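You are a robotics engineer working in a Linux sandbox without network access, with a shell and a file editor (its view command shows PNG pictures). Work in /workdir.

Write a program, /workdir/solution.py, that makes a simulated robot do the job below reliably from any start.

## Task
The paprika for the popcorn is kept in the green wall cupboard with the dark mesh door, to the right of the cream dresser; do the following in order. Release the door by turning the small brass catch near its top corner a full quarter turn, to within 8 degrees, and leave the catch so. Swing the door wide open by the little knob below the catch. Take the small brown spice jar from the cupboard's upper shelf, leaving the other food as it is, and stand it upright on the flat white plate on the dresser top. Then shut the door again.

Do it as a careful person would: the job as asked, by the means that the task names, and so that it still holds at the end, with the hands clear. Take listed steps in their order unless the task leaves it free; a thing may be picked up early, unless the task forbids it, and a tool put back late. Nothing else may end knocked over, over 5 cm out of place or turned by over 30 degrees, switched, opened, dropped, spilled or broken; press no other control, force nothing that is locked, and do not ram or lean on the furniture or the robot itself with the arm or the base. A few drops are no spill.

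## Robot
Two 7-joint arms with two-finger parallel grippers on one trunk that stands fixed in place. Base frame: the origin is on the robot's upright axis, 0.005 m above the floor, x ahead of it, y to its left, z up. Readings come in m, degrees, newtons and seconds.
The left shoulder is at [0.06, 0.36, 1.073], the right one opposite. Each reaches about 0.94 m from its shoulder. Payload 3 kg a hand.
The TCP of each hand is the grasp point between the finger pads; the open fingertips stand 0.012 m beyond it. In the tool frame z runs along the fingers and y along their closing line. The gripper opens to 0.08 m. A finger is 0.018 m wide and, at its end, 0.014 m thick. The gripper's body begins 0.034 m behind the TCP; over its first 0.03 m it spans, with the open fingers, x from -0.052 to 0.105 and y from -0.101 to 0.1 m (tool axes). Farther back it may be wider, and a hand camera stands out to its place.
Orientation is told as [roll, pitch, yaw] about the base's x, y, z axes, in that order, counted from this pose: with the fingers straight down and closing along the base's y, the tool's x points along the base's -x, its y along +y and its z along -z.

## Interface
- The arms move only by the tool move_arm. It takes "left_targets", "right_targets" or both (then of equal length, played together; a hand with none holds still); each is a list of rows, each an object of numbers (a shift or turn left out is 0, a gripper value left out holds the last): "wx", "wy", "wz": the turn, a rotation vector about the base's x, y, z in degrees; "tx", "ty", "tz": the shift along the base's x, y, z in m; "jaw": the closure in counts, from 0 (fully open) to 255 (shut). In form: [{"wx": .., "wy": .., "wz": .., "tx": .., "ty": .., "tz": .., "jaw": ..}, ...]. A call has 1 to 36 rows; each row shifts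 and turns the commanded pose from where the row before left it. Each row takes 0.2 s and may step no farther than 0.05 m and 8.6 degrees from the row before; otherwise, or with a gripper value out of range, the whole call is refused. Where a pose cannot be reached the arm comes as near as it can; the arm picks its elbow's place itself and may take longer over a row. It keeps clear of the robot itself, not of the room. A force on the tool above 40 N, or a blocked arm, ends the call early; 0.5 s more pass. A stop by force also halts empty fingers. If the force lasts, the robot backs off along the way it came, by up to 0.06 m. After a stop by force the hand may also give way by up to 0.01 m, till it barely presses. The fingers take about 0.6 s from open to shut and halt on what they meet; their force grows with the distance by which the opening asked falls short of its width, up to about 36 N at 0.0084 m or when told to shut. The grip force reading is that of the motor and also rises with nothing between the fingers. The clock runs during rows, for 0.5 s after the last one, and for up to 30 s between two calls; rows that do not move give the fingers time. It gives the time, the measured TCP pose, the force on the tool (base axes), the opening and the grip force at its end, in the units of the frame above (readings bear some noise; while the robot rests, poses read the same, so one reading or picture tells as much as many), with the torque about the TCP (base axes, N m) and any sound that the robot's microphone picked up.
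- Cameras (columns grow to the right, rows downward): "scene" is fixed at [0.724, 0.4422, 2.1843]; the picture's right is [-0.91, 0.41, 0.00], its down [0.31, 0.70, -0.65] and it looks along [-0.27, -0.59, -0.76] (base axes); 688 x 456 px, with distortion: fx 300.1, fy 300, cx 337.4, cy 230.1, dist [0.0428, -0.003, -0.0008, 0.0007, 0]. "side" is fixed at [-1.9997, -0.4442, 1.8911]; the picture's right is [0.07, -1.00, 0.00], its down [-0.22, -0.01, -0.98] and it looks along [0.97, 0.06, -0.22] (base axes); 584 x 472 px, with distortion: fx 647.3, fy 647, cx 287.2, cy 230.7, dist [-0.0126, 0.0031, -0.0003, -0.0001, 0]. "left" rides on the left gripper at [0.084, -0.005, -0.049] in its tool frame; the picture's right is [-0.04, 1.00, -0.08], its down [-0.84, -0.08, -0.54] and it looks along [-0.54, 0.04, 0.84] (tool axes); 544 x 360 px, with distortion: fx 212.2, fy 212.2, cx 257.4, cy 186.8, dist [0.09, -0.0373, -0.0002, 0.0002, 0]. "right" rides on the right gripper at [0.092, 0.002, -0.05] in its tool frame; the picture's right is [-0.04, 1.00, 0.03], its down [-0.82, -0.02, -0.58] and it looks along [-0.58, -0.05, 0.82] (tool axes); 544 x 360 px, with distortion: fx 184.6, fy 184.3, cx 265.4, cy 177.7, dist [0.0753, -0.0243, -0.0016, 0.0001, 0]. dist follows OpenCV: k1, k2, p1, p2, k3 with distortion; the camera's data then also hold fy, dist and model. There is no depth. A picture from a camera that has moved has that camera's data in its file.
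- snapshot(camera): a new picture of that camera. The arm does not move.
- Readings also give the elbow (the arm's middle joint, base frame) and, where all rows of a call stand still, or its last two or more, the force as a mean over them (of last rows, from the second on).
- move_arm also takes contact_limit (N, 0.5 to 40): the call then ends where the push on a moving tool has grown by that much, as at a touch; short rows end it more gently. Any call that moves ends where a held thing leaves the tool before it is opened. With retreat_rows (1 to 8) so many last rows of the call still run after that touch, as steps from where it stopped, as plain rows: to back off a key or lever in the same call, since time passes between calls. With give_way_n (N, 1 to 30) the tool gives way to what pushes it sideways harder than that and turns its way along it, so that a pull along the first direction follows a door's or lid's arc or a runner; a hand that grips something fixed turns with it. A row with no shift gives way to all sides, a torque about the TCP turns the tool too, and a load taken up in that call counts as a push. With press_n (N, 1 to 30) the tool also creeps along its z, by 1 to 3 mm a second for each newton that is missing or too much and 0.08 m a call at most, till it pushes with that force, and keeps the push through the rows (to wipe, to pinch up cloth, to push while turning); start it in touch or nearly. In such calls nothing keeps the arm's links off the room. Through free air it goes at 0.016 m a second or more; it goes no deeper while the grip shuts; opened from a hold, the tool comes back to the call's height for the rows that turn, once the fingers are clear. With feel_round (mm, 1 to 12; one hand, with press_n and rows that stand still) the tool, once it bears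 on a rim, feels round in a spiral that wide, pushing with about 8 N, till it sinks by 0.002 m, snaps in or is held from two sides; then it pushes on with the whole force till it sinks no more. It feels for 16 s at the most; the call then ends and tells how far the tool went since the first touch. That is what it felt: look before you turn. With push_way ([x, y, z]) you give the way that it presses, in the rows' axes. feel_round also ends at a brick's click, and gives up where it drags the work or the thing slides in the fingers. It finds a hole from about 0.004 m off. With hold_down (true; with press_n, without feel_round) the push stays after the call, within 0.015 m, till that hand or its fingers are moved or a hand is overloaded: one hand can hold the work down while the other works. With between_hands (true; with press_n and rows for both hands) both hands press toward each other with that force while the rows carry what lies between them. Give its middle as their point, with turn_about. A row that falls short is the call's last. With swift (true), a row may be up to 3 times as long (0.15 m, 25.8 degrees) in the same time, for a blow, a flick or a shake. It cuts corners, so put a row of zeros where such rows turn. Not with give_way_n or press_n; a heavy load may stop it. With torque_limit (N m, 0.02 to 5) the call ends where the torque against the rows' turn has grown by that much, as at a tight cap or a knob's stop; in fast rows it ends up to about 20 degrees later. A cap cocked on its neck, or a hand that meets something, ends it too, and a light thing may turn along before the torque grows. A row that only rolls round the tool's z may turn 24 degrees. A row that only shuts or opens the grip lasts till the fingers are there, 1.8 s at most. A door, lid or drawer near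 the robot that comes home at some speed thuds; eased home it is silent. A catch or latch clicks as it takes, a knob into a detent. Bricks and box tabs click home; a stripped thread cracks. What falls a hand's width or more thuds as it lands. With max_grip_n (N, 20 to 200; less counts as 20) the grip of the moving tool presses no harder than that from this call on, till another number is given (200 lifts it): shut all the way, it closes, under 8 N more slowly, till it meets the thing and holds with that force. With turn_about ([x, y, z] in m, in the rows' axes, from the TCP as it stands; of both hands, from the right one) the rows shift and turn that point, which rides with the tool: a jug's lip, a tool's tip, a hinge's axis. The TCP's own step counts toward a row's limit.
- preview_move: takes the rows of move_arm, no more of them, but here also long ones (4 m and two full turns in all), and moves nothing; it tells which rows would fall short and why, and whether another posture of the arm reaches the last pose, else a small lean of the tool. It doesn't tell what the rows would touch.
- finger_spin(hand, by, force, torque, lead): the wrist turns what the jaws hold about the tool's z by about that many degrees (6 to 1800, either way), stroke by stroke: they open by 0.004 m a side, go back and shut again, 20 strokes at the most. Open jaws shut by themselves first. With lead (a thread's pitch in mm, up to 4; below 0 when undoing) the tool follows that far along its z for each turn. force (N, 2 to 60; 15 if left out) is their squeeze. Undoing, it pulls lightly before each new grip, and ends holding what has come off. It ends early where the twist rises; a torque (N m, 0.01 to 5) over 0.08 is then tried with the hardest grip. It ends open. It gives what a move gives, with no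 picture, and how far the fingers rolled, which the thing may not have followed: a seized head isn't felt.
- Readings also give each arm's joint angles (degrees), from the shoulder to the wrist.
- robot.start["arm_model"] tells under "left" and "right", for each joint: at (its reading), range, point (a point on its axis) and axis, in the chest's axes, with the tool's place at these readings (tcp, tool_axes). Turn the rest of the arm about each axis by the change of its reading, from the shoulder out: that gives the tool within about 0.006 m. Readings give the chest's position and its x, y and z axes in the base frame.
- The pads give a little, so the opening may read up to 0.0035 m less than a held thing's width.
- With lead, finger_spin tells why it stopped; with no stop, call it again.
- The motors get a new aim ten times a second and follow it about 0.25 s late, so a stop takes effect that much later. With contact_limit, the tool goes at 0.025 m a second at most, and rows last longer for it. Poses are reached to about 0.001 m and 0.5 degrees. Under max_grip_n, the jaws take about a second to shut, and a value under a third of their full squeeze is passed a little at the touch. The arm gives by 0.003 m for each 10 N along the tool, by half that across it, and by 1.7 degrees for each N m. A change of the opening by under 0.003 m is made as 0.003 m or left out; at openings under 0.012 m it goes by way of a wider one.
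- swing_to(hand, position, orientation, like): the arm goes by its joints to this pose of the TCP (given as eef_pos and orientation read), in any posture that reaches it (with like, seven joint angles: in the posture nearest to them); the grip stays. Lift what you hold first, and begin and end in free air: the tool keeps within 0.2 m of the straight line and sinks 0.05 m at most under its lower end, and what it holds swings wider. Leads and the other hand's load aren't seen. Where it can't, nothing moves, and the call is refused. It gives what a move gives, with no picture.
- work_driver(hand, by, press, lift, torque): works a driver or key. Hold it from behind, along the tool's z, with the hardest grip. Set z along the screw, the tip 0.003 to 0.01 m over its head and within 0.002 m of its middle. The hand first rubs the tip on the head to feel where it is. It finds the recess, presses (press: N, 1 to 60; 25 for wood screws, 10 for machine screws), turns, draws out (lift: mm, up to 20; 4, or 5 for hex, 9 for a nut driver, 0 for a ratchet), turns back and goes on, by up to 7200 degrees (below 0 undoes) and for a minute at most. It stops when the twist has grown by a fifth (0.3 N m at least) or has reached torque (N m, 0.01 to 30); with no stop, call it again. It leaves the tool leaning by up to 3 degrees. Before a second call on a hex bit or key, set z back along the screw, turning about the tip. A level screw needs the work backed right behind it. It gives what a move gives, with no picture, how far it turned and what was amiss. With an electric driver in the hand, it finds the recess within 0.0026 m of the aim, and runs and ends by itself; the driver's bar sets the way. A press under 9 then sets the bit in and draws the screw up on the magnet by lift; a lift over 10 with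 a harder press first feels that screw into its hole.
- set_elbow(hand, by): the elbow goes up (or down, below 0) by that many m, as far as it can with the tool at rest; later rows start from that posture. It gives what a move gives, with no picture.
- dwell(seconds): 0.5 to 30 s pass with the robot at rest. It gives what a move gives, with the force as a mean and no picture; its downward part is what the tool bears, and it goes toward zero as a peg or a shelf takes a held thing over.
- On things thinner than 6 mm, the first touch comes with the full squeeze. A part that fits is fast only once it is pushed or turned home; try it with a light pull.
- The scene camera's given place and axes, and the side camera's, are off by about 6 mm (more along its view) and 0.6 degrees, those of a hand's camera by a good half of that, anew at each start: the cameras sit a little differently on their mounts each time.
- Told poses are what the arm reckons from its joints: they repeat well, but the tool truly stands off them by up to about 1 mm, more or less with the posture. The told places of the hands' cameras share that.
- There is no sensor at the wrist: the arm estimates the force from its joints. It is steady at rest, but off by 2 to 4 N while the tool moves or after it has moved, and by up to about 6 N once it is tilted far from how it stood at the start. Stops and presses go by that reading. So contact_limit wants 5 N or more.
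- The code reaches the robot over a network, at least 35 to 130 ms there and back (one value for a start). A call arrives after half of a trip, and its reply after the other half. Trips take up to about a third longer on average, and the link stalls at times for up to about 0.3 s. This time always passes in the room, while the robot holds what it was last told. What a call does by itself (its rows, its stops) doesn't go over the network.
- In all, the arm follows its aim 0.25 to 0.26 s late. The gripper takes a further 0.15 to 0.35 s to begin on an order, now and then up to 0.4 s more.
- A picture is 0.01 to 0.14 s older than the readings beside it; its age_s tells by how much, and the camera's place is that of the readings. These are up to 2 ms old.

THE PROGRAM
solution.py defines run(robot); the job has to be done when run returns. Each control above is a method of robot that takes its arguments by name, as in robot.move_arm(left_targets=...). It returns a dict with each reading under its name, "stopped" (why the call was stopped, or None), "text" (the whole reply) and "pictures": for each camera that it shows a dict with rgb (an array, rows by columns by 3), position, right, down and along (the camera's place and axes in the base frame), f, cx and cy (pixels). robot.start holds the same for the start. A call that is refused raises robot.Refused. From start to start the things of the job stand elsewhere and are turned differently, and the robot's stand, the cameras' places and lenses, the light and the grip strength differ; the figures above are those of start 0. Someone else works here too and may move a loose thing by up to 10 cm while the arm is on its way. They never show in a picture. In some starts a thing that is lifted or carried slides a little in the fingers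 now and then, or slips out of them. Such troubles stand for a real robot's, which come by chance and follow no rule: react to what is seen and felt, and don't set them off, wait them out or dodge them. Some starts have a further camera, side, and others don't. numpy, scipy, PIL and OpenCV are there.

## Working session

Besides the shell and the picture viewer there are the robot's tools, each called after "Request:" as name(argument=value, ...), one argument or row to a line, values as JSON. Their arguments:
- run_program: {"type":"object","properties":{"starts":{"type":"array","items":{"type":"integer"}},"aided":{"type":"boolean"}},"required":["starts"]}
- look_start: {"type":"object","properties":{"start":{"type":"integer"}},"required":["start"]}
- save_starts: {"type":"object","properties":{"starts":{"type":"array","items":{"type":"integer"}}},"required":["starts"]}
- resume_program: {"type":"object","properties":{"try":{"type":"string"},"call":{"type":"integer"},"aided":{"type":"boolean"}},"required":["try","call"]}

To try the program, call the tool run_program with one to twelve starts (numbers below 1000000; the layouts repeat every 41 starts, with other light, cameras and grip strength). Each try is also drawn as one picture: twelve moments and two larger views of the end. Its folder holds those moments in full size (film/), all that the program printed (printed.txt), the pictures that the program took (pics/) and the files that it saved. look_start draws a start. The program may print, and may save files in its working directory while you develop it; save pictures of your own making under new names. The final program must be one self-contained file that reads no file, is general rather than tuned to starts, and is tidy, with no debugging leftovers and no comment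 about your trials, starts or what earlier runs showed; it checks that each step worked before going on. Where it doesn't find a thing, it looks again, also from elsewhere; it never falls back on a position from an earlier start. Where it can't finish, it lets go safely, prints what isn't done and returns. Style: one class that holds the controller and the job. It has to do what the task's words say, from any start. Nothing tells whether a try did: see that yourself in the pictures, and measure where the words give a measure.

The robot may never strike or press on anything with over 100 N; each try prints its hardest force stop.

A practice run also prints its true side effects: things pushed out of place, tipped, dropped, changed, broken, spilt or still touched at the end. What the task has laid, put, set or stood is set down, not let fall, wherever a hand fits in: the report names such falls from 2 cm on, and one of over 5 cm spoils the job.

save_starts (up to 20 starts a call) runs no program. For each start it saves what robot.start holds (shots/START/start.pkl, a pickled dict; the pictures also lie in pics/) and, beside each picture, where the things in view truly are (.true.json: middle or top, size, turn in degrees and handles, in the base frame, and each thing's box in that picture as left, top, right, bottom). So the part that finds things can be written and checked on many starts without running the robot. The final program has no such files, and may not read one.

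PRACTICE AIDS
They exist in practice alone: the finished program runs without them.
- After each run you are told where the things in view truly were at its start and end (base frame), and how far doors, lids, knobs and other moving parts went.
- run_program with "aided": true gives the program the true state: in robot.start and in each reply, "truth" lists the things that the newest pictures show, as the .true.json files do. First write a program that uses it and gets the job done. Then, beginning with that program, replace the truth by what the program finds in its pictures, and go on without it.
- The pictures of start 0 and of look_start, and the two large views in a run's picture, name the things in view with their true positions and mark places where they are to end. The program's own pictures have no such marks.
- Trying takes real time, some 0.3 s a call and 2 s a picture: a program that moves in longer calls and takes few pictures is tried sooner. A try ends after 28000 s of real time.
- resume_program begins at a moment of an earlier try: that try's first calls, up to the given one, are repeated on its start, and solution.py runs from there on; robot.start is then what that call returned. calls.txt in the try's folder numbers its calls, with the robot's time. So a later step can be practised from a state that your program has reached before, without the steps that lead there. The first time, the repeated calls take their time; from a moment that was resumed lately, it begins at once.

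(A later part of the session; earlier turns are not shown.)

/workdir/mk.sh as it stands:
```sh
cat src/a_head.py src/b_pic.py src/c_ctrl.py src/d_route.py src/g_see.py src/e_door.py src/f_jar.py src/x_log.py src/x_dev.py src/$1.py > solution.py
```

```bash
cd /workdir && sed -n 48,90p src/b_pic.py; cat src/d_route.py src/e_door.py
```

```text
def steps(view, outline, width):
    """The change of colour from outside an outline to inside, so many pixels each way; 0 where unseen.

    An outline is its points, its direction at each, and roughly the way out.
    """
    points, tangents, outward = outline
    rays = points - view["position"]
    across = unit(np.cross(tangents, rays)) * np.linalg.norm(rays, axis=-1, keepdims=True) * width / view["f"]
    across *= np.sign((across * outward).sum(-1, keepdims=True))
    (inner, outer), seen = colours(view, np.array([points - across, points + across]))
    return (inner - outer) * seen.all(0)[..., None]


def soft(values, scale=0.25):
    return values / np.hypot(values, scale)


def straight_edges(edges, origin, axes):
    """The outline of a part's straight edges, for each of many turns of the part."""
    start, end, inward = np.moveaxis(edges[:, :, None], 1, 0)
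    local = np.broadcast_arrays(start + np.linspace(0, 1, 20)[:, None] * (end - start), end - start, -inward)
    points, tangents, outward = np.einsum("nij,okj->onki", axes, np.reshape(local, (3, -1, 3)))
    return origin + points, tangents, outward


def circle(centre, first, second, angles):
    """The outline of circles, given by two radii at right angles, at these angles in rad."""
    cos, sin = np.cos(angles)[..., None], np.sin(angles)[..., None]
    outward = cos * first[..., None, :] + sin * second[..., None, :]
    tangents = cos * second[..., None, :] - sin * first[..., None, :]
    return np.array(np.broadcast_arrays(centre[..., None, :] + outward, tangents, outward))


def jar_outlines(view, foot, axis, radius):
    """For jars with these feet, axes and radii: the outlines of the body, the lid's lower edge and its top."""
    axis, radius = np.broadcast_to(axis, foot.shape), np.reshape(radius, (-1, 1))
    aside = np.cross(axis, view["position"] - foot)
    limb = np.arccos(np.minimum(radius / np.linalg.norm(aside, axis=1, keepdims=True), 0.9))
    aside, up = unit(aside) * radius, axis * radius * JAR_HEIGHT
    front = np.cross(aside, axis)
    flanks = np.concatenate([circle(foot + level * up, 0.96 * front, 0.96 * aside, limb * [-1, 1])

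    # ---------------------------------------------------------------- ways through free air
    # A way is an array of rows: seven joint angles, then 1 where the step to them is made
    # by set_elbow and 0 where it is made by the least joint motion, as move_arm makes it.

    def steer(self, starts, ends, needed, steps=70):
        """Head from each start for its end until something is too near. Gives ways and arrivals."""
        q, count = starts.copy(), len(starts)
        ways, length = np.zeros((count, steps, 8)), np.zeros(count, int)
        arrived, by_elbow, live = np.zeros(count, bool), np.zeros(count, bool), np.arange(count)
        for step in range(steps):
            idle, lift, mobility = self_motion(q[live])
            rest = ends[live] - q[live]
            along = (idle * rest).sum(1)
            across = np.linalg.norm(rest - along[:, None] * idle, axis=1)
            arrived[live] = (across < 0.01) & (np.abs(along) < 0.05)
            elbow = (by_elbow[live] | (across < 0.04)) & (np.abs(lift) > 0.05)
            elbow &= np.abs(along) > np.where(by_elbow[live], 0.01, 0.05)
            change = np.zeros_like(rest)
            for halfway in (False, True):
                if halfway:
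                    idle = self_motion(q[live] + change / 2)[0]
                part = (idle * rest).sum(1, keepdims=True) * idle
                change = np.where(elbow[:, None], part, rest - part)
                change /= np.maximum(1, np.maximum(sweep(change) / 0.03, np.abs(change).max(1) / 0.1))[:, None]
            moved = q[live] + change
            going = ~arrived[live] & (elbow | (across > 0.01)) & ((mobility > 0.025) | (step < 2))
            going[going] = self.clearance(moved[going]) > needed(moved[going])
            by_elbow[live] = elbow
            live = live[going]
            if not len(live):
                break
            q[live], length[live] = moved[going], step + 1
            ways[live, step] = np.c_[q[live], by_elbow[live]]
        return [way[:n] for way, n in zip(ways, length)], arrived

    @staticmethod
    def effort(way):
        """The cost of a way up to each of its rows."""
        steps = np.diff(way, axis=0)
        return np.r_[0, np.cumsum(sweep(steps[:, :7]) + 0.05 * np.abs(steps[:, 7]))]

    def scatter(self, seeds):
        """Free postures round some seeds, half of them with the upper arm about upright."""
        q = np.clip(self.rng.normal(np.tile(seeds, (5, 1)), [1.5, .7, 1.5, .7, .5, .5, .5]), self.low, self.high)
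        q[::2, 1] *= self.rng.uniform(-0.3, 0.2, len(q[::2]))
        return np.vstack([q[self.clearance(q) > 0.015], seeds])[:len(seeds)]

    def find_way(self, goals):
        """A way from here to one of the goals, by two random trees. Gives (way, goal number) or None.

        The margin that the way keeps shrinks for as long as none is found.
        """
        start = self.joints()
        ends = np.vstack([start, goals])
        at_ends = self.clearance(ends) - 0.004

        def needed(q):
            past_door = np.minimum(1, 0.4 + 1.2 * np.abs(q[:, 1])) if self.door > 45 else 1
            return np.minimum(margin * past_door, (at_ends + 0.12 * sweep(q[:, None] - ends)).min(1))

        def extend(tree, targets, steps):
            tips = np.array([way[-1, :7] for way in tree])
            nearest = np.linalg.norm(targets[:, None] - tips, axis=2).argmin(1)
            ways, arrived = self.steer(tips[nearest], targets, needed, steps)
            whole = [np.vstack([tree[k], way]) for k, way in zip(nearest, ways)]
            for way, added in zip(whole, ways):
                tree.extend(way[:len(way) - cut] for cut in range(1, len(added), 6))
            return whole, arrived

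        trees = [np.r_[start, 0][None]], [np.r_[goal, 0][None] for goal in goals]
        side, branches = 1, list(trees[1])
        for margin in np.geomspace(0.05, 0.018, 300):
            met, arrived = extend(trees[1 - side], np.array([way[-1, :7] for way in branches]), 70)
            if arrived.any():
                break
            side = 1 - side
            seeds = np.array([trees[side][k][-1, :7] for k in self.rng.integers(len(trees[side]), size=32)])
            branches, _ = extend(trees[side], self.scatter(seeds), 30)
        else:
            return None
        joined = []
        for k in np.flatnonzero(arrived):
            out, back = (met[k], branches[k]) if side else (branches[k], met[k])
            joined.append((np.vstack([out, np.c_[back[-2::-1, :7], back[:0:-1, 7]]]), back[0, :7]))
        way, goal = min(joined, key=lambda pair: self.effort(pair[0])[-1])
        return self.shorten(way, needed), int(sweep(goals - goal).argmin())

    def shorten(self, way, needed):
        for _ in range(10):
            effort = self.effort(way)
            first, last = np.sort(self.rng.integers(len(way), size=(2, 40)), axis=0)
            worth = effort[last] - effort[first] > sweep(way[last, :7] - way[first, :7]) + 0.15
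            if not worth.any():
                break
            first, last = first[worth], last[worth]
            cuts, arrived = self.steer(way[first, :7], way[last, :7], needed)
            options = [np.vstack([way[:first[k] + 1], cuts[k], way[last[k] + 1:]]) for k in np.flatnonzero(arrived)]
            best = min(options, key=lambda option: self.effort(option)[-1], default=way)
            if self.effort(best)[-1] < effort[-1] - 0.08:
                way = best
        return way

    def follow(self, way):
        """Move along a way. Gives up, with the arm at rest, where the real posture would come too near."""
        breaks = np.union1d(np.flatnonzero(np.diff(way[1:, 7])) + 1, np.arange(24, len(way) - 4, 24))
        for piece in np.split(way[1:], breaks.astype(int)):
            if not len(piece):
                continue
            if piece[0, 7]:
                if not self.set_elbow_like(piece[-1, :7]):
                    return False
                continue
            poses = list(zip(*tool_poses(piece[:, :7])))
            planned = min(self.clearance(np.vstack([self.joints(), piece[:, :7]])).min(), 0.04)
            expected = self.trace(self.joints()[None], poses, [{}] * len(poses), -1)[0][-1, 0]
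            self.aim = self.pose()
            if expected < min(0.6 * planned, planned - 0.004) or not self.play(poses, 0.045, 8.0):
                return False
        return True

    def travel(self, goals):
        """Take the arm through free air to one of these postures. Gives that one's number."""
        for _ in range(8):
            found = len(goals) and self.find_way(goals)
            if found and self.follow(found[0]):
                origins, _ = arm_frames([goals[found[1]], self.joints()])
                if np.abs(origins[0] - origins[1]).max() < 0.015 and sweep(goals[found[1]] - self.joints()) < 0.07:
                    return found[1]
        raise RuntimeError("the arm found no free way")

    def best_postures(self, q, clearance, enough, count=40):
        """Numbers of the postures with the most room, those that need the least travel first."""
        room = np.minimum(clearance, enough)
        good = np.flatnonzero((room > 0.004) & (room > 0.8 * room.max(initial=0)))
        return good[np.argsort(sweep(q[good] - self.joints()))[:count]]

    def go_to(self, position, rotation):
        """Take the tool through free air to a pose. Tells whether any posture reaches it."""
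        q, _ = self.postures(position[None], rotation[None], 300)
        room = self.clearance(q)
        best = self.best_postures(q, room, 0.05)
        if not len(best):
            return False
        self.aim = start, heading = self.pose()
        twist = turn_between(heading, rotation)
        parts = np.linspace(0, 1, int(np.linalg.norm(position - start) / 0.02 + np.linalg.norm(twist) / 0.1) + 2)
        line = [(start + t * (position - start), Rotation.from_rotvec(t * twist).as_matrix() @ heading) for t in parts]
        straight = self.trace(self.joints()[None], line, [{}] * len(line))[0][:, 0]
        if straight[-1] < max(0.85 * min(0.045, straight[0], room[best].min()), 0.004):
            self.travel(q[best])
        return self.play([(position, rotation)])

    # ---------------------------------------------------------------- the catch

    def release_door(self, angle=0.0):
        """Turn the catch, thought to stand at this angle, until it is seen at the quarter turn."""
        for _ in range(4):
            angle = self.turn_catch(angle)
            if angle >= CATCH_DONE:
                return
        raise RuntimeError("the catch didn't come to the quarter turn")

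    def see_catch(self):
        angle, match = self.catch_angle(self.refit_cupboard(self.look()))
        if match < 0.6:
            pose = self.pose()
            for view in self.look_from(*self.to_base(CATCH_VIEW)):
                angle, match = self.catch_angle(self.refit_cupboard(view))
            if match < 0.6 or not self.go_to(*pose):
                raise RuntimeError("the catch wasn't found")
        return min(max(angle, 0), 90)

    def turn_catch(self, angle):
        """Pinch the catch's fin and roll it from this angle to its stop. Gives the angle seen at the end.

        Where the catch is far, the hand leans towards the shoulder.
        """
        nearer = unit((self.to_cupboard(SHOULDER) - CATCH) * [1, 0, 1])
        along_fin = turn("y", np.linspace(angle, 92, 10)) @ [-1, 0, 0]

        def move(choices):
            arc = self.to_base(CATCH + [0, 0.006 + 0.012 * np.sin(np.radians(lean)), 0] + 0.014 * along_fin)
            pointing = unit([0, -1, 0] - np.tan(np.radians(lean)) * nearer)
            rolls = [self.axes @ axes_of(pointing, np.copysign(1, choices) * way) for way in along_fin]
            back = -0.05 * self.axes @ pointing
            poses = [(arc[0] + back, rolls[0]), *zip(arc, rolls), (arc[-1] + back, rolls[-1])]
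            return poses, [{"working": True}] * len(poses)

        self.set_gap(0.03)
        for lean in range(0, 31, 3):
            choices, q, _, room = self.rehearse(move, [-1], [1], 3, 0.025)
            if room[:, -1].max(initial=0) > 0.02:
                break
        best = self.best_postures(q, room[:, -1], 0.04)
        choice = choices[best[self.travel(q[best])]]
        seen = self.see_catch()
        if abs(seen - angle) > 10 or seen >= CATCH_DONE:
            return seen
        (poses, _), led_home = move(choice), False
        if self.approach(poses[:2]):
            self.set_gap(0)
            led_home = 0.003 < self.gap() < 0.02 and self.play(poses[2:-1], degrees=4) and 0.003 < self.gap() < 0.015
            self.set_gap(0.03)
        self.shift(poses[0][0] - poses[1][0])
        seen = self.see_catch()
        return 90 if led_home and seen > 75 else seen

    def approach(self, poses):
        """Creep up to a grip. A touch just short of it does no harm, and the hand eases off it."""
        if self.play(poses, 0.01, contact_limit=12):
            return True
        return np.linalg.norm(self.aim[0] - poses[-1][0]) < 0.006 and self.shift(-0.002 * self.aim[1][:, 2])

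    # ---------------------------------------------------------------- the door

    def knob_pose(self, angle, grip, back=0.0):
        """The tool's pose on the knob with the door at this angle, or so far back from it.

        A grip is the roll about the knob's axis, the hand's lean, and the lean of the way back.
        """
        rolled = self.axes @ turn("z", angle) @ turn("y", grip[..., 0])
        rotation = rolled @ turn("z", -grip[..., 1]) @ axes_of([0, -1, 0], [-1, 0, 0])
        away = (rolled @ turn("z", -grip[..., 2]))[..., 1] if angle > 45 else -rotation[..., 2]
        return self.to_base(turn("z", angle) @ KNOB) + back * away, rotation

    def plan_stroke(self, target):
        """Postures just before the knob, their grips, and how far to the target one stroke takes the door."""
        def move(grips):
            return ([self.knob_pose(angle, grips, back) for angle, back in steps],
                    [{"door": angle, "working": back < KNOB_BACK} for angle, back in steps])

        for share, needed in ((1, 0.025), (0.96, 0.02), (0.9, 0.02), (0.6, 0.015), (0.3, 0.0)):
            end = self.door + share * (target - self.door)
            narrow, wide = sorted((self.door, end))
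            steps = [(a, 0) for a in np.linspace(wide, narrow, int((wide - narrow) / 4) + 2)]
            steps = [(wide, KNOB_BACK), (wide, KNOB_BACK / 2), *steps, (narrow, KNOB_BACK / 2), (narrow, KNOB_BACK)]
            grips, first, last, room = self.rehearse(move, [-190, 0, -50], [10, 45, 80], 10, 0.033)
            if room[:, -1].max(initial=0) > needed:
                break
        q = last if target > self.door else first
        best = self.best_postures(q, room[:, -1], 0.04)
        return q[best], grips[best], end

    def stroke_door(self, target):
        """Take the knob and swing the door as far towards the target as one grip allows."""
        self.set_gap(0.055)
        q, grips, end = self.plan_stroke(target)
        grip = grips[self.travel(q)]
        if not self.see_door(self.look() if self.door else self.refit_cupboard(self.look())):
            return
        led = False
        if self.approach([self.knob_pose(self.door, grip, back) for back in (KNOB_BACK, 0)]):
            self.set_gap(0)
            led = 0.018 < self.gap() < 0.03 and self.swing_knob(grip, end)
            self.set_gap(0.055)
        self.shift(self.knob_pose(self.door, grip, KNOB_BACK)[0] - self.knob_pose(self.door, grip)[0])
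        self.see_door(self.look(), 3.0 if led else 0.5)

    def swing_knob(self, grip, end):
        """Lead the gripped knob along its arc. Tells whether it stayed in the fingers.

        The door is eased up to its stop at either end.
        """
        last = np.clip(end, 4, DOOR_WIDE - 2)
        angles = np.linspace(self.door, last, int(abs(last - self.door) / 2) + 2)[1:]
        legs = [(leg, {}) for leg in np.array_split(angles, len(angles) // 9 + 1)]
        if end < 1:
            legs.append(([2, 0, -1.5], {"step": 0.003, "contact_limit": 18}))
        elif end > DOOR_WIDE - 1:
            legs.append(([DOOR_WIDE + 1.2], {"step": 0.002, "contact_limit": 10}))
        for leg, options in legs:
            moved = self.play([self.knob_pose(angle, grip) for angle in leg], **options)
            if self.gap() < 0.015:
                return False
            x, y, _ = self.to_cupboard(self.pose()[0])
            angle = np.degrees(np.arctan2(y, x) - np.arctan2(KNOB[1], KNOB[0]))
            home = end < 1 and (not moved or "click" in self.reading["text"])
            self.door = 0.0 if angle < (2 if home else 0) else min(angle, DOOR_WIDE)
            if not moved:
                break
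        return True

    def swing_door(self, target, tolerance):
        for _ in range(6):
            if abs(self.door - target) < tolerance:
                return
            self.stroke_door(target)
        if abs(self.door - target) >= tolerance:
            raise RuntimeError(f"the door stays at {self.door:.0f} degrees")
```

```bash
cd /workdir && cat src/g_see.py
```

```text
    # ---------------------------------------------------------------- looking

    def look(self, camera="right"):
        view = dict(self.robot.snapshot(camera=camera)["pictures"][camera])
        view.setdefault("fy", view["f"])
        view.setdefault("dist", np.zeros(5))
        view["rgb"] = np.asarray(view["rgb"], np.float32)
        view["log"] = np.log(cv2.GaussianBlur(view["rgb"], (0, 0), 0.8) + 4)
        view["told"] = np.array(view["position"]), np.column_stack([view["right"], view["down"], view["along"]])
        if camera in ("left", "right"):
            view["hand"] = *self.pose(camera), self.reading[camera + "_finger_gap"]
        return self.mounted(view, self.mount if camera == "right" else np.zeros(6))

    @staticmethod
    def mounted(view, mount):
        """The view with its camera shifted and turned on its bracket by so much."""
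        position, axes = view["told"]
        return {**view, "position": position + axes @ mount[:3],
                "axes": axes @ Rotation.from_rotvec(mount[3:]).as_matrix()}

    def look_from(self, eye, target, up=(0, 0, 1)):
        """Bring the hand's camera to a place and look at another. Gives a list of one view, or of none."""
        heading = axes_of(target - eye, up) @ turn("z", 90) @ self.camera[1].T
        rotation = axes_of(heading[:, 2], heading[:, 0])
        return [self.look()] if self.go_to(eye - rotation @ self.camera[0], rotation) else []

    def best_of(self, score, low, high, count):
        """The row of numbers between low and high that scores best, and its score."""
        rows = self.rng.uniform(low, high, (count, len(low)))
        scores = np.concatenate([score(part) for part in np.array_split(rows, count // 1000 + 1)])
        for spread in np.geomspace(0.05, 0.002, 25):
            best = np.argsort(-scores)[:30]
            first, second, third = rows[self.rng.choice(best, (3, 120))]
            jitter = self.rng.normal(0, spread, first.shape) * np.subtract(high, low)
            young = np.clip(first + self.rng.random((120, 1)) * (jitter + second - third), low, high)
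            rows, scores = np.vstack([rows[best], young]), np.r_[scores[best], score(young)]
        return rows[scores.argmax()], scores.max()

    # ---------------------------------------------------------------- finding the cupboard

    def spot_door(self, view):
        """Search a view for the shut door: a green frame, lighter than its mesh and than the wall."""
        edges = np.array([*DOOR_EDGES[:3], POST_EDGE, *MESH_EDGES])
        pairs = np.linspace(edges[:, 0], edges[:, 1], 10, axis=1) + np.multiply.outer([0.011, -0.011], edges[:, 2:])

        def score(places):
            points = np.einsum("nij,pekj->pekni", turn("z", places[:, 3]), pairs) + places[:, :3]
            pixels, seen = project(view, points)
            change = np.subtract(*sample(view["log"], pixels))
            greener, lighter = -change @ RED, change[..., 1]
            step = np.vstack([np.minimum(greener, lighter + 0.3)[:4], lighter[4:]])
            return (np.tanh(step / 0.25) * seen.all(0)).mean((0, 1))

        return self.best_of(score, [-0.05, -1.05, 1.12, -20], [0.6, -0.6, 1.28, 20], 30000)

    def fit_cupboard(self, views):
        """Fit the cupboard's place, and how the camera sits on its bracket, to the shut door's edges.

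        Gives the share of the edges' points that agree with the fit.
        """
        def misses(x):
            shifted = [self.mounted(view, x[4:]) for view in views]
            found = [(project(shifted[k], x[:3] + line @ turn("z", x[3]).T)[0] - pixels) * normals * weight[:, None]
                     for k, line, pixels, normals, weight in edges]
            return np.vstack(found).sum(1)

        def residuals(x):
            miss = misses(x)
            return np.r_[miss / (1 + (miss / (0.15 * reach)) ** 2) ** 0.4, x[4:] / MOUNT_PLAY]

        fit = np.r_[self.hinge, np.degrees(np.arctan2(self.axes[1, 0], self.axes[0, 0])), self.mount]
        for reach in (12, 6, 3):
            edges = []
            for k, view in enumerate(self.mounted(view, self.mount) for view in views):
                eye = self.to_cupboard(view["position"])
                post_shows = np.cross(DOOR_EDGES[3, 0] - eye, POST_EDGE[0] - eye)[2] > 0
                for start, end, inward in (*DOOR_EDGES[:3], POST_EDGE if post_shows else DOOR_EDGES[3]):
                    if (eye - start) @ inward > 0:
                        line = np.linspace(start, end, 40)
                        edges.append((k, line, *find_edge(view, self.to_base(line), self.axes @ inward, reach)))
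            fit = optimize.least_squares(residuals, fit, x_scale="jac", max_nfev=12).x
            self.hinge, self.axes, self.mount = fit[:3], turn("z", fit[3]), fit[4:]
        used = np.concatenate([edge[-1] for edge in edges]) > 0.5
        return np.sum(used & (np.abs(misses(fit)) < 1)) / max(used.sum(), 100)

    def refit_cupboard(self, view):
        """Add a view of the shut door to the fit, if it agrees. Gives that view with the camera as now fitted."""
        before = self.hinge, self.axes, self.mount
        if self.fit_cupboard([*self.door_views, view]) > 0.75:
            self.door_views.append(view)
        else:
            self.hinge, self.axes, self.mount = before
        return self.mounted(view, self.mount)

    def find_cupboard(self):
        """Look at the wall to the right until the door is found, and confirmed from nearer by."""
        position, rotation = self.pose()
        self.play([(np.maximum(position, DRAWN_IN), rotation)])
        for eye, target in WALL_VIEWS:
            self.hinge, self.mount = None, np.zeros(6)
            self.door_views = self.look_from(eye, target)
            place, match = self.spot_door(*self.door_views) if self.door_views else (None, 0)
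            if match < 0.7:
                continue
            self.hinge, self.axes = place[:3], turn("z", place[3])
            if self.fit_cupboard(self.door_views) > 0.6:
                self.door_views += self.look_from(*self.to_base(DOOR_VIEW))
                if self.fit_cupboard(self.door_views) > 0.6:
                    return
        self.hinge = None
        raise RuntimeError("the cupboard wasn't found")

    def catch_angle(self, view):
        """The angle at which both sides and the end of the brass bar show best in a view, and how well."""
        angles = np.arange(-10, 101)
        points, along, outward = straight_edges(CATCH_EDGES, self.to_base(CATCH), self.axes @ turn("y", angles))
        side_shows = ((view["position"] - points) * outward).sum(2, keepdims=True) > 0
        outline = points - side_shows * CATCH_THICK * self.axes[:, 1], along, outward
        width = 0.003 * view["f"] / np.linalg.norm(self.to_base(CATCH) - view["position"])
        sides = soft(steps(view, outline, width).std(2), 0.15).reshape(len(angles), 3, -1).mean(2)
        match = sides.prod(1) ** (1 / 3)
        return angles[match.argmax()], match.max()

    def door_angle(self, view):
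        """The angle at which the door's knob and outline match a view best, and how well.

        The hinge may lie a little off its fitted place.
        """
        angles, out, up = np.mgrid[-1:107:0.3, -0.006:0.0061:0.0015, -0.004:0.0041:0.002].reshape(3, -1)
        door = self.axes @ turn("z", angles)
        hinge = self.hinge + out[:, None] * door[..., 0] + np.outer(up, UP)
        rim = circle(hinge + door @ KNOB, 0.013 * door[..., 0], 0.013 * door[..., 2], np.linspace(-3, 3, 20))
        greener = soft(-steps(view, straight_edges(DOOR_EDGES[1:], hinge[:, None], door), 3) @ RED)
        match = soft(steps(view, rim, 3) @ YELLOW).mean(1) + greener.sum(1) / np.maximum((greener != 0).sum(1), 20)
        return angles[match.argmax()], match.max() / 2

    def see_door(self, view, tolerance=3.0):
        """Check the door's angle in a view, or else from elsewhere. Tells whether it stands as was thought."""
        angle, match = self.door_angle(view)
        if match > 0.4 and abs(angle - self.door) < tolerance:
            return True
        for eye, target in SWING_VIEWS:
            if match > 0.4:
                break
            for view in self.look_from(*self.to_base([eye, target])):
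                angle, match = self.door_angle(view)
        if match <= 0.4:
            raise RuntimeError("the door wasn't found")
        if abs(angle - self.door) >= tolerance:
            self.door = np.clip(angle, 0, DOOR_WIDE)
        return False

    # ---------------------------------------------------------------- finding the jar, the food and the plate

    def spot_jar(self, views, low, high, level):
        """Search a level patch of the cupboard frame for the upright jar. Gives (x, y, radius) or None."""
        def redness(rows):
            feet = self.to_base(np.c_[rows, np.full(len(rows), level)])
            return np.mean([jar_redness(view, feet, JAR_RADII.mean()) for view in views], 0)

        place, red = self.best_of(redness, low, high, 4000)
        jar, match = self.fit_jar(views, place, level)
        return jar if red > 0.2 and match > JAR_MATCH else None

    def fit_jar(self, views, near, level):
        """The (x, y, radius) with which the upright jar's outline matches best near a place, and how well."""
        def match(rows):
            feet = self.to_base(np.c_[rows[:, :2], np.full(len(rows), level)])
            return np.mean([jar_match(view, feet, rows[:, 2]) for view in views], 0)

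        return self.best_of(match, [*(near - 0.015), JAR_RADII[0]], [*(near + 0.015), JAR_RADII[1]], 2000)

    def map_food(self, views):
        """Note the shelf's cells on which a ball as thick as a sausage shows no green in any view."""
        cells = np.dstack([SHELF_GRID, np.full(SHELF_GRID.shape[:2], SHELF_TOP)])
        ball = np.array([[0, 0, 0], [0, 0, .02], [-.014, 0, .02], [.014, 0, .02], [0, -.008, .032]])
        points = cells + ball[:, None, None]
        taken, judged = np.abs(cells[..., 0] - 0.208) < 0.172, np.zeros(cells.shape[:2], bool)
        back_wall = self.to_base(np.linspace([0.08, -0.29, 0.33], [0.34, -0.29, 0.37], 40))
        for view in views:
            eye = self.to_cupboard(view["position"])
            rays = eye + np.multiply.outer(np.linspace(0.3, 1.4, 50), points - eye)
            colour, seen = colours({**view, "log": cv2.GaussianBlur(view["log"], (0, 0), 1.0)}, self.to_base(points))
            seen &= cylinder_distance(rays, self.jar).min(0) > 0.004
            taken &= (~seen | (colour @ RED > np.median(colours(view, back_wall)[0] @ RED) + 0.18)).all(0)
            judged |= seen.all(0)
        taken = ndimage.binary_opening(taken & judged, np.ones((3, 2)))
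        self.food = ndimage.distance_transform_edt(~taken) * SHELF_CELL if taken.any() else np.ones(taken.shape)

    def survey_shelf(self):
        """Find the jar and the other food on the upper shelf, in two views from different places."""
        views = []
        for eye, target in SHELF_VIEWS:
            views += self.look_from(*self.to_base([eye, target]))
            jar = self.spot_jar(views[-2:], *SHELF_RANGE, SHELF_TOP) if len(views) > 1 else None
            if jar is not None:
                self.jar = np.r_[jar, JAR_HEIGHT * jar[2]]
                self.map_food(views[-2:])
                return
        raise RuntimeError("no jar stands on the upper shelf")

    def see_jar(self):
        """Look at the jar again, and note its place if all of it shows. Tells whether it is still about there."""
        view = self.look()
        shown = project(view, self.jar_foot() + np.outer(np.linspace(0, 1.1, 8), self.jar[3] * UP))[1].mean()
        jar, match = self.fit_jar([view], self.jar[:2], SHELF_TOP)
        there = match >= shown * JAR_MATCH and (shown < 1 or np.abs(jar[:2] - self.jar[:2]).max() < 0.013)
        if not there:
            jar = self.spot_jar([view], *SHELF_RANGE, SHELF_TOP)
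        if jar is not None and (shown == 1 or not there):
            self.jar = np.r_[jar, JAR_HEIGHT * jar[2]]
        return there

    def jar_foot(self):
        return self.to_base(np.r_[self.jar[:2], SHELF_TOP])

    def fit_held_jar(self, view):
        """How the jar has slid and swung between the pads, by its lid. Gives its foot, its axis and the match."""
        def seats(rows):
            axis = Rotation.from_rotvec(rows[:, 2:] @ np.eye(3)[1:], degrees=True).apply(self.held[1])
            return (ahead + rows[:, :1]) * np.cross(axis, [0, 1, 0]) - rows[:, 1:2] * axis, axis

        def match(rows):
            foot, axis = seats(rows)
            rim, _, outward = jar_outlines(view, position + foot @ rotation.T, axis @ rotation.T, self.jar_size[0])[2]
            (top, *sides), _ = colours(view, rim + np.multiply.outer([-0.3, -0.14, -0.06, 0.02], outward))
            deep, inner, outer = soft(np.linalg.norm(sides - top, axis=-1), 0.4)
            return (outer - np.maximum(deep, inner)).mean(1) - 0.1 * ((rows / [0.006, 1, 60, 30]) ** 2).sum(1)

        position, rotation, _ = view["hand"]
        ahead = self.held[0] @ np.cross(self.held[1], [0, 1, 0])
        best, score = self.best_of(match, [-0.008, 0.02, -30, -18], [0.008, 0.075, 30, 18], 12000)
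        foot, axis = seats(best[None])
        return foot[0], axis[0], score

    def arm_mask(self, view):
        """An image that is 1 where the right arm or its load hides the room from a camera."""
        points, radii = self.bulk(self.joints())
        pixels, _ = project(view, points[0])
        depths = (points[0] - view["position"]) @ view["axes"][:, 2]
        mask = np.zeros((*view["rgb"].shape[:2], 1), np.uint8)
        for k in np.flatnonzero(depths > 0.5 * np.linalg.norm(points[0] - view["position"], axis=1) + radii / 2):
            cv2.circle(mask, pixels[k].astype(int).tolist(), int(1.15 * view["f"] * radii[k] / depths[k]), 1, -1)
        return mask

    def spot_plate(self, view):
        """Search a view for the plate, a white disc on the wooden top. Gives its floor's middle and the match."""
        def match(rows):
            radii = rows[:, 3:]
            rim, _, outward = circle(self.to_base(rows[:, :3]), radii * [1, 0, 0], radii * [0, 1, 0],
                                     np.linspace(-3.08, 3.08, 48))
            (middle, inner, outer), seen = colours(view, rim + np.multiply.outer([-0.2, -0.06, 0.04], outward))
            seen = seen.all(0) & (sample(hidden, project(view, rim - 0.1 * outward)[0])[..., 0] < 0.5)
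            whiter = outer @ YELLOW - np.maximum(inner @ YELLOW, middle @ YELLOW)
            return (soft(whiter) * seen).sum(1) / np.maximum(seen.sum(1), 24)

        hidden = self.arm_mask(view)
        plate, score = self.best_of(match, *PLATE_RANGE, 6000)
        return self.to_base(plate[:3] - [0, 0, PLATE_DEPTH]), score

    def find_plate(self):
        """The middle of the plate's floor, from the first camera that shows it well, else from the best; or None."""
        found, most = None, 0.38
        for camera in ("left", "right", "scene"):
            plate, match = self.spot_plate(self.look(camera))
            if match > most:
                found, most = plate, match
            if most > 0.55:
                break
        return found
```

```bash
cd /workdir && cat src/f_jar.py src/z_run.py src/x_log.py src/x_dev.py src/x_t6.py
```

```text
    # ---------------------------------------------------------------- taking the jar

    def plan_grasp(self, askew, offset, shy, high, like):
        """The postures with most room that hold the jar with this leeway, near a given posture if there is one."""
        radius, height = self.jar[2:]

        def terms(q):
            position, rotation = tool_poses(q)
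            position, rotation = self.to_cupboard(position), self.axes.T @ rotation
            ahead = unit(np.cross(UP, rotation[:, :, 1]))[:, :2]
            to_jar = self.jar[:2] - position[:, :2]
            short, aside = (to_jar * ahead).sum(1), (to_jar * rotation[:, :2, 1]).sum(1)
            steep, roll = -rotation[:, 2, 2], rotation[:, 2, 1]
            level = position[:, 2] - 0.003 * steep - SHELF_TOP
            cost = crowding(self.distances(q), 0.024) + self.strain(q) + 0.0015 * short / shy
            cost += 0.02 * (steep - 0.4) ** 2 + 0.01 * roll ** 2 + 4 * (level - 0.55 * height) ** 2
            return np.c_[cost, short, shy - short, offset - aside, offset + aside, 0.05 * (askew - roll),
                         0.05 * (askew + roll), level - 0.4 * height, high * height - level]

        yaw, pitch = self.rng.uniform([-70, -10], [50, 45], (600, 2)).T
        rotations = self.axes @ turn("z", yaw) @ turn("x", pitch) @ axes_of([0, -1, 0], [0, 0, 1])
        middle = self.to_base(np.r_[self.jar[:2], SHELF_TOP + 0.7 * height])
        q = self.postures(middle - 0.01 * rotations[:, :, 2], rotations, 4)[0] if like is None else like[None]
        q = q[np.argsort(-self.clearance(q))]
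        grasps = []
        while len(q) and len(grasps) < 10:
            change, cost = least(lambda changes: terms(q[0] + changes), 7, 1.0)
            grasps.append((cost, q[0] + change))
            q = q[np.abs(q - q[0]).max(1) > 0.6]
        grasps.sort(key=lambda grasp: grasp[0] + 0.001 * sweep(grasp[1] - self.joints()))
        return [q for cost, q in grasps if np.isfinite(cost)]

    def way_out(self, q):
        """Postures that draw the hand out of the cupboard, each step into the most room, by rows alone."""
        def from_jar(q):
            points, radii = self.bulk(q)
            return cylinder_distance(self.to_cupboard(points), self.jar) - radii

        def terms(changes):
            q = way[-1] + changes @ free
            position, rotation = tool_poses(q)
            step = (position - before[0]) @ self.axes
            tilt = ((rotation[:, 2] - upright) ** 2).sum(1)
            cost = crowding(self.distances(q), 0.05) + self.strain(q) + 0.03 * tilt
            cost += 0.25 * (changes ** 2).sum(1) + 4 * (step ** 2).sum(1)
            rules = [] if self.jar is None else [from_jar(q) - beside]
            return np.column_stack([cost - 0.15 * step[:, 1], step[:, 1] - 0.006, *rules])

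        way, upright = [q], tool_poses(q)[1][0, 2]
        beside = None if self.jar is None else np.minimum(from_jar(q), 0.015) - 0.001
        while len(way) < 60:
            before = tool_poses(way[-1])
            if self.to_cupboard(before[0])[0, 1] > 0.05:
                break
            free = np.linalg.svd(jacobian(*arm_frames(way[-1]))[0])[2][:6]
            change, _ = least(terms, 6, 0.08)
            way.append(self.solve(way[-1], *tool_poses(way[-1] + change @ free), 5)[0][0])
        return np.array(way)

    def plan_way_in(self, like=None):
        """Postures from before the cupboard to the grasp. The hand is set askew only where it must be."""
        best, most = None, 0.0
        for *leeway, enough in GRASPS:
            for q in self.plan_grasp(*leeway, like)[:3]:
                if self.clearance(q)[0] > most + 0.001:
                    way = self.way_out(q)[::-1]
                    if self.clearance(way).min() > most + 0.001:
                        best, most = way, self.clearance(way).min()
                if most > enough:
                    return best
        raise RuntimeError("the arm can't reach the jar without touching the cupboard")

    def thread(self, way):
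        """Creep along a narrow way of postures, step by step where it is tight. Tells whether it got through.

        The elbow is set right where it strays, and no step is made that would bring the real posture too near.
        """
        room, first = self.clearance(way), 0
        while first < len(way) - 1:
            end = first + (4 if room[first:first + 4].min() > 0.015 else 2)
            if not self.keep_elbow(way[first]):
                return False
            poses = list(zip(*tool_poses(way[first + 1:end])))
            expected = self.trace(self.joints()[None], poses, [{}] * len(poses), -1)[0][-1, 0]
            if expected < min(0.002, room[first:end].min() - 0.002) or not self.play(poses, 0.02, contact_limit=12):
                return False
            first = end - 1
        return self.keep_elbow(way[-1])

    def keep_elbow(self, q):
        """Set the elbow as in this posture, unless it is so near its highest place that its height tells nothing."""
        return abs(self_motion(self.joints())[1][0]) < 0.025 or self.set_elbow_like(q)

    def hold(self, foot, axis):
        """Note how the jar sits in the hand, by its foot and axis in the tool frame."""
        radius, height = self.jar_size
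        ring = turn("z", np.arange(0, 360, 45))[:, :, 0] * (radius - 0.006)
        rims = np.vstack([ring + [0, 0, 0.007], ring + [0, 0, height - 0.007]])
        core = np.linspace([0, 0, radius, radius], [0, 0, height - radius, radius], 3)
        self.load = np.vstack([np.c_[rims, np.full(len(rims), 0.007)], core])
        self.load[:, :3] = foot + self.load[:, :3] @ axes_of(axis, [0, 1, 0]).T
        self.held = foot, axis

    def let_go(self):
        self.set_gap(0.08)
        self.held, self.load = None, np.zeros((0, 4))

    def holding(self):
        return self.gap() > 1.4 * self.jar_size[0]

    def back_out(self):
        for _ in range(10):
            if self.held is not None and not self.holding():
                self.let_go()
            if self.thread(self.way_out(self.joints())):
                return
        raise RuntimeError("the hand is held up in the cupboard")

    def join(self, way):
        """Get onto a way: straight across where there is room, else at its outer end. Gives the rest of it."""
        ahead = min(sweep(way - self.joints()).argmin() + 1, len(way) - 1)
        link = np.linspace(self.joints(), way[ahead], int(sweep(way[ahead] - self.joints()) / 0.04) + 2)
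        if len(link) < 6 and self.clearance(link[1:]).min() > 0.8 * self.clearance(way).min():
            return np.vstack([link[:-1], way[ahead:]])
        self.back_out()
        self.travel(way[:1])
        return way

    def reach_jar(self):
        """Bring the open fingers round the jar, looking three times on the way. Tells whether they got there."""
        self.grasp = None
        for distance in (1.0, 0.08, 0.04, 0.0):
            way = self.join(self.plan_way_in(self.grasp))
            self.grasp, (positions, _) = way[-1], tool_poses(way)
            count = np.sum(np.linalg.norm(positions - positions[-1], axis=1) >= distance)
            if not self.thread(way[:max(count, 1)]) or distance and not self.see_jar():
                return False
        return True

    def take_jar(self):
        """One go at the jar. Tells whether the hand is out of the cupboard with it."""
        self.let_go()
        self.survey_shelf()
        if self.reach_jar():
            self.grip_jar()
        self.back_out()
        if self.held is None:
            return False
        foot, axis = self.held
        squared = unit(np.clip(axis, [-1, -PAD_SKEW, -1], [1, PAD_SKEW, 1]))
        self.hold(foot + (foot @ axis) * (squared - axis), squared)
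        return True

    def grip_jar(self):
        """Shut the fingers, and lift the jar if it is between them."""
        position, rotation = self.pose()
        foot, axis = (self.jar_foot() - position) @ rotation, rotation[2]
        ahead = unit(np.cross(axis, [0, 1, 0]))
        self.jar_size = self.jar[2:]
        self.set_gap(0)
        if self.holding():
            self.hold((foot @ ahead) * ahead + (foot @ axis) * axis, axis)
            self.jar = None
            self.lift_jar()
        else:
            self.let_go()

    def lift_jar(self):
        """Raise the jar clear of the shelf, by less where the arm has little room."""
        poses = [(self.aim[0] + up * UP, self.aim[1]) for up in (0, 0.002, 0.005, 0.01, 0.015)]
        room = self.trace(self.joints()[None], poses, [{"working": True}] * len(poses), -1)[0][:, 0]
        self.play([poses[max(1, np.sum(room > min(0.7 * room[0], 0.012)) - 1)]], contact_limit=12)

    def put_back(self):
        """Stand the jar on the shelf again, by the way that it came."""
        position, rotation = tool_poses(self.grasp)
        way = self.way_out(self.solve(self.grasp, position + 0.012 * UP, rotation, 5)[0][0])[::-1]
        self.travel(way[:1])
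        if self.thread(way):
            self.lower_jar(self.hinge[2] + SHELF_TOP)
            self.let_go()
        self.back_out()

    # ---------------------------------------------------------------- standing it on the plate

    def over(self, spot, heading, height):
        """The tool's pose that holds the jar upright with its foot so high over a spot."""
        rotation = self.axes @ turn("z", heading) @ axes_of(self.held[1], UP).T
        return spot + height * UP - rotation @ self.held[0], rotation

    def carry_to(self, spot):
        """Carry the jar, about upright and by a short way, to over a spot. Gives the hand's heading there."""
        headings = self.rng.uniform(-50, 90, 600)
        q, which = self.postures(*self.over(spot, headings, 0.09), 6)
        poses = [self.over(spot, headings[which], height) for height in (0.09, 0.05, 0.02)]
        room = self.trace(q, poses, [{"working": True}] * len(poses))[0][-1]
        best = np.argsort(sweep(q - self.joints()) - 40 * np.minimum(room, 0.025) - 5 * np.minimum(room, 0.04))[:40]
        best = best[room[best] > 0.008]
        return headings[which[best[self.travel(q[best])]]]

    def see_held_jar(self):
        """Note how far the jar has slid in the fingers. Its swing shows less surely, and counts half."""
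        foot, axis, match = self.fit_held_jar(self.look())
        if match > 0.4:
            slid = self.held[0] + (foot - self.held[0]) @ axis * axis
            self.hold((foot + slid) / 2, unit(axis + self.held[1]))

    def lower_jar(self, level):
        """Lower the jar slowly until it is borne, about at this level. Tells whether it is."""
        for limit in (5, 6, 8):
            position, rotation = self.pose()
            touched = not self.shift((level - 0.015 - (position + rotation @ self.held[0])[2]) * UP, 0.001,
                                     contact_limit=limit)
            position, rotation = self.pose()
            if touched and (position + rotation @ self.held[0])[2] < level + 0.01:
                break
        return touched

    def stand_jar(self):
        """Stand the jar on the plate, following the plate if that is moved. Tells whether it stands there."""
        def still_there():
            seen = self.find_plate()
            if not self.holding() or seen is None or np.linalg.norm(seen - plate) > 0.03:
                return False
            plate[:] = (plate + seen) / 2
            return True

        for _ in range(5):
            plate = self.find_plate()
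            if not self.holding():
                return False
            if plate is None:
                self.carry_to(self.to_base(np.mean(PLATE_RANGE, 0)[:3] + 0.1 * UP))
                continue
            heading = self.carry_to(plate)
            if not still_there():
                continue
            self.see_held_jar()
            self.play([self.over(plate, heading, 0.05)], 0.015)
            self.play([self.over(plate, heading, 0.03)], 0.01, contact_limit=8)
            if still_there() and self.lower_jar(plate[2]) and still_there():
                self.leave_jar(plate)
                return True
            self.play([self.over(plate, heading, 0.09)], 0.015)
        raise RuntimeError("the plate wasn't found at rest")

    def leave_jar(self, plate):
        """Let go, see that the jar stands upright on the plate, and take the hand up and away from it."""
        self.let_go()
        self.shift(-0.07 * self.aim[1][:, 2] + 0.03 * UP, 0.01)
        low, high = self.to_cupboard(plate) + np.array([[-0.04, -0.04, 0], [0.04, 0.04, self.jar_size[1]]])
        self.room = np.vstack([ROOM_BOXES, [[low, high]]])
        for _ in range(3):
            if self.spot_jar([self.look()], low[:2] - 0.01, high[:2] + 0.01, low[2]) is not None:
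                self.go_to(self.aim[0] + 0.1 * UP, self.aim[1])
                self.room[-1, :, :2] += [[-0.06], [0.06]]
                return
            self.go_to(self.aim[0] - 0.04 * self.aim[1][:, 2], self.aim[1])
        raise RuntimeError("the jar was set down but isn't seen upright on the plate")

    def move_jar(self):
        for _ in range(6):
            if self.take_jar() and self.stand_jar():
                return
        raise RuntimeError("the jar couldn't be taken")

    # ---------------------------------------------------------------- the job

    def shut_door(self):
        if self.food is not None:
            self.back_out()
        if self.held is not None and self.holding():
            self.put_back()
        if self.held is not None and self.holding():
            raise RuntimeError("the hand still holds the jar")
        self.let_go()
        self.food = self.jar = None
        self.swing_door(0, 0.8)

    def withdraw(self):
        """See that the catch stands as it was left, and take the hand well clear."""
        for view in self.look_from(*self.to_base(CATCH_VIEW)):
            angle, match = self.catch_angle(view)
            if match > 0.6 and angle < CATCH_DONE:
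                self.release_door(angle)
        self.go_to(self.aim[0] + self.axes @ [-0.08, 0.1, 0], self.aim[1])

    def attempt(self, name, step):
        try:
            step()
        except (RuntimeError, self.robot.Refused) as trouble:
            print(f"Not done: {name} ({trouble}).")
            return False
        return True

    def run(self):
        opening = [("find the cupboard", self.find_cupboard), ("turn the catch", self.release_door),
                   ("open the door", lambda: self.swing_door(DOOR_WIDE, 5))]
        if all(self.attempt(*step) for step in opening):
            self.attempt("stand the jar on the plate", self.move_jar)
        else:
            print("Not done: the steps after that one.")
        if self.hinge is not None and self.attempt("shut the door", self.shut_door):
            self.attempt("end with the catch turned and the hand clear", self.withdraw)


def run(robot):
    PaprikaJob(robot).run()


import pickle, time
np.set_printoptions(precision=4, suppress=True, linewidth=220)
class Spy:
    def __init__(s, robot):
        s.r = robot; s.start = robot.start; s.Refused = robot.Refused; s.n = 0; s.log = []; s.truth = {t['name']: t for t in robot.start.get('truth', [])}; s.all = robot.start.get('truth')
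    def __getattr__(s, name):
        def call(**k):
            d = {a: (len(b) if 'targets' in a else np.round(b).tolist() if a == 'like' else b) for a, b in k.items() if a not in ('hand', 'position', 'orientation')}
            try: a = getattr(s.r, name)(**k)
            except s.Refused as e:
                print('  REFUSED', name, d, e); raise
            s.n += 1
            if 'time_s' in a: s.log.append((name, k, {x: y for x, y in a.items() if x.startswith(('right','time','stop'))})); pickle.dump(s.log, open('log.pkl', 'wb'))
            if a.get('truth'): s.truth.update({t['name']: t for t in a['truth']}); s.all = a['truth']
            tr = [s.truth.get(n, {}).get('now') for n in ('meat safe catch', 'meat safe door')] if s.truth else ''
            if 'time_s' in a:
                extra = [l for l in a['text'].split('\n') if not l.startswith(('left', 'right', 'chest', 'time_s'))]
                print(f"  {s.n} {name[:5]} {list(d.values())} t{a['time_s']} p{a['right_eef_pos']} q{np.round(a['right_joint angles']).astype(int).tolist()} F{a['right_wrist_force']} T{a['right_wrist_torque']} g{a['right_finger_gap']}".replace(', ', ',').replace('.0,', ','), tr, *extra)
            elif name != 'snapshot': print('  ', s.n, name, a['text'])
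            return a
        return call

class Dev(PaprikaJob):
    n=0
    def look(s,camera='right'):
        import sys
        v=super().look(camera);names=[];f=sys._getframe(1)
        while f: names.append(f.f_code.co_name);f=f.f_back
        tags=dict(find_cupboard='V',see_catch='C',stroke_door='A',survey_shelf='S',see_jar='J',see_held_jar='H',find_plate='P',leave_jar='E',withdraw='W')
        tag=next((tags[n] for n in names if n in tags),'X')
        pic={k:x for k,x in v.items() if k not in('log','hand','axes','told')};pic['rgb']=v['rgb'].astype(np.uint8);pic['position']=v['told'][0]
        pickle.dump(dict(pic=pic,cam=camera,s={k:x for k,x in s.reading.items() if k!='pictures'},truth=s.robot.all,state={k:getattr(s,k) for k in('hinge','axes','mount','door','jar','held','jar_size','food')}),open(f'snap{s.n:02d}{tag}.pkl','wb'));s.n+=1
        if tag in'JH' and s.robot.truth: t=s.robot.truth['spice jar'];print('true jar',s.to_cupboard(np.array(t['centre'])),(np.array(t['centre'])-s.pose()[0])@s.pose()[1],t.get('tilt'))
        return v
def logged(name,show):
    f=getattr(PaprikaJob,name)
    def g(s,*a,**k):
        r=f(s,*a,**k);print(name,show(s,r));return r
    setattr(Dev,name,g)
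for n_,f_ in dict(spot_door=lambda s,r:r[1].round(2),fit_cupboard=lambda s,r:f'{r:.2f} {s.hinge} {s.mount*1000}',catch_angle=lambda s,r:np.round(r,2),door_angle=lambda s,r:f'{np.round(r,2)} {s.door:.1f}',
    spot_jar=lambda s,r:r,fit_jar=lambda s,r:np.r_[r],spot_plate=lambda s,r:f'{r[1]:.2f} {r[0]}',fit_held_jar=lambda s,r:f'{r[2]:.2f} foot {r[0]-s.held[0]} swing {np.degrees(np.arccos(r[1]@s.held[1])):.0f}',
    plan_way_in=lambda s,r:f'{s.clearance(r).min():.4f} {tool_poses(r[-1])[1][0,2]}',find_way=lambda s,r:r and s.effort(r[0])[-1].round(1)).items(): logged(n_,f_)
def run(robot):
    Dev(Spy(robot)).run();print('cpu',time.process_time());print(' '*2500)
```

```bash
cd /workdir && sh mk.sh x_t6 && python chk.py; cat chk.py
```

```text
undefined set() attrs set() unused ['__init__', '__getattr__', '_', 'run'] long []
import ast,builtins
src=open('solution.py').read();t=ast.parse(src)
defined=set(dir(builtins))
for n in ast.walk(t):
    if isinstance(n,ast.Name) and isinstance(n.ctx,ast.Store): defined.add(n.id)
    if isinstance(n,(ast.FunctionDef,ast.ClassDef)): defined.add(n.name)
    if isinstance(n,ast.arg): defined.add(n.arg)
    if isinstance(n,ast.alias): defined.add((n.asname or n.name).split('.')[0])
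    if isinstance(n,ast.ExceptHandler) and n.name: defined.add(n.name)
used={n.id for n in ast.walk(t) if isinstance(n,ast.Name) and isinstance(n.ctx,ast.Load)}
attrs={n.attr for n in ast.walk(t) if isinstance(n,ast.Attribute) and isinstance(n.value,ast.Name) and n.value.id=='self' and isinstance(n.ctx,ast.Load)}
st={n.attr for n in ast.walk(t) if isinstance(n,ast.Attribute) and isinstance(n.ctx,ast.Store)}
print('undefined',used-defined,'attrs',attrs-st-defined,'unused',[d for d in defined-set(dir(builtins)) if d not in used|attrs],'long',[k+1 for k,l in enumerate(src.split('import pickle')[0].split('\n')) if len(l)>120])
```

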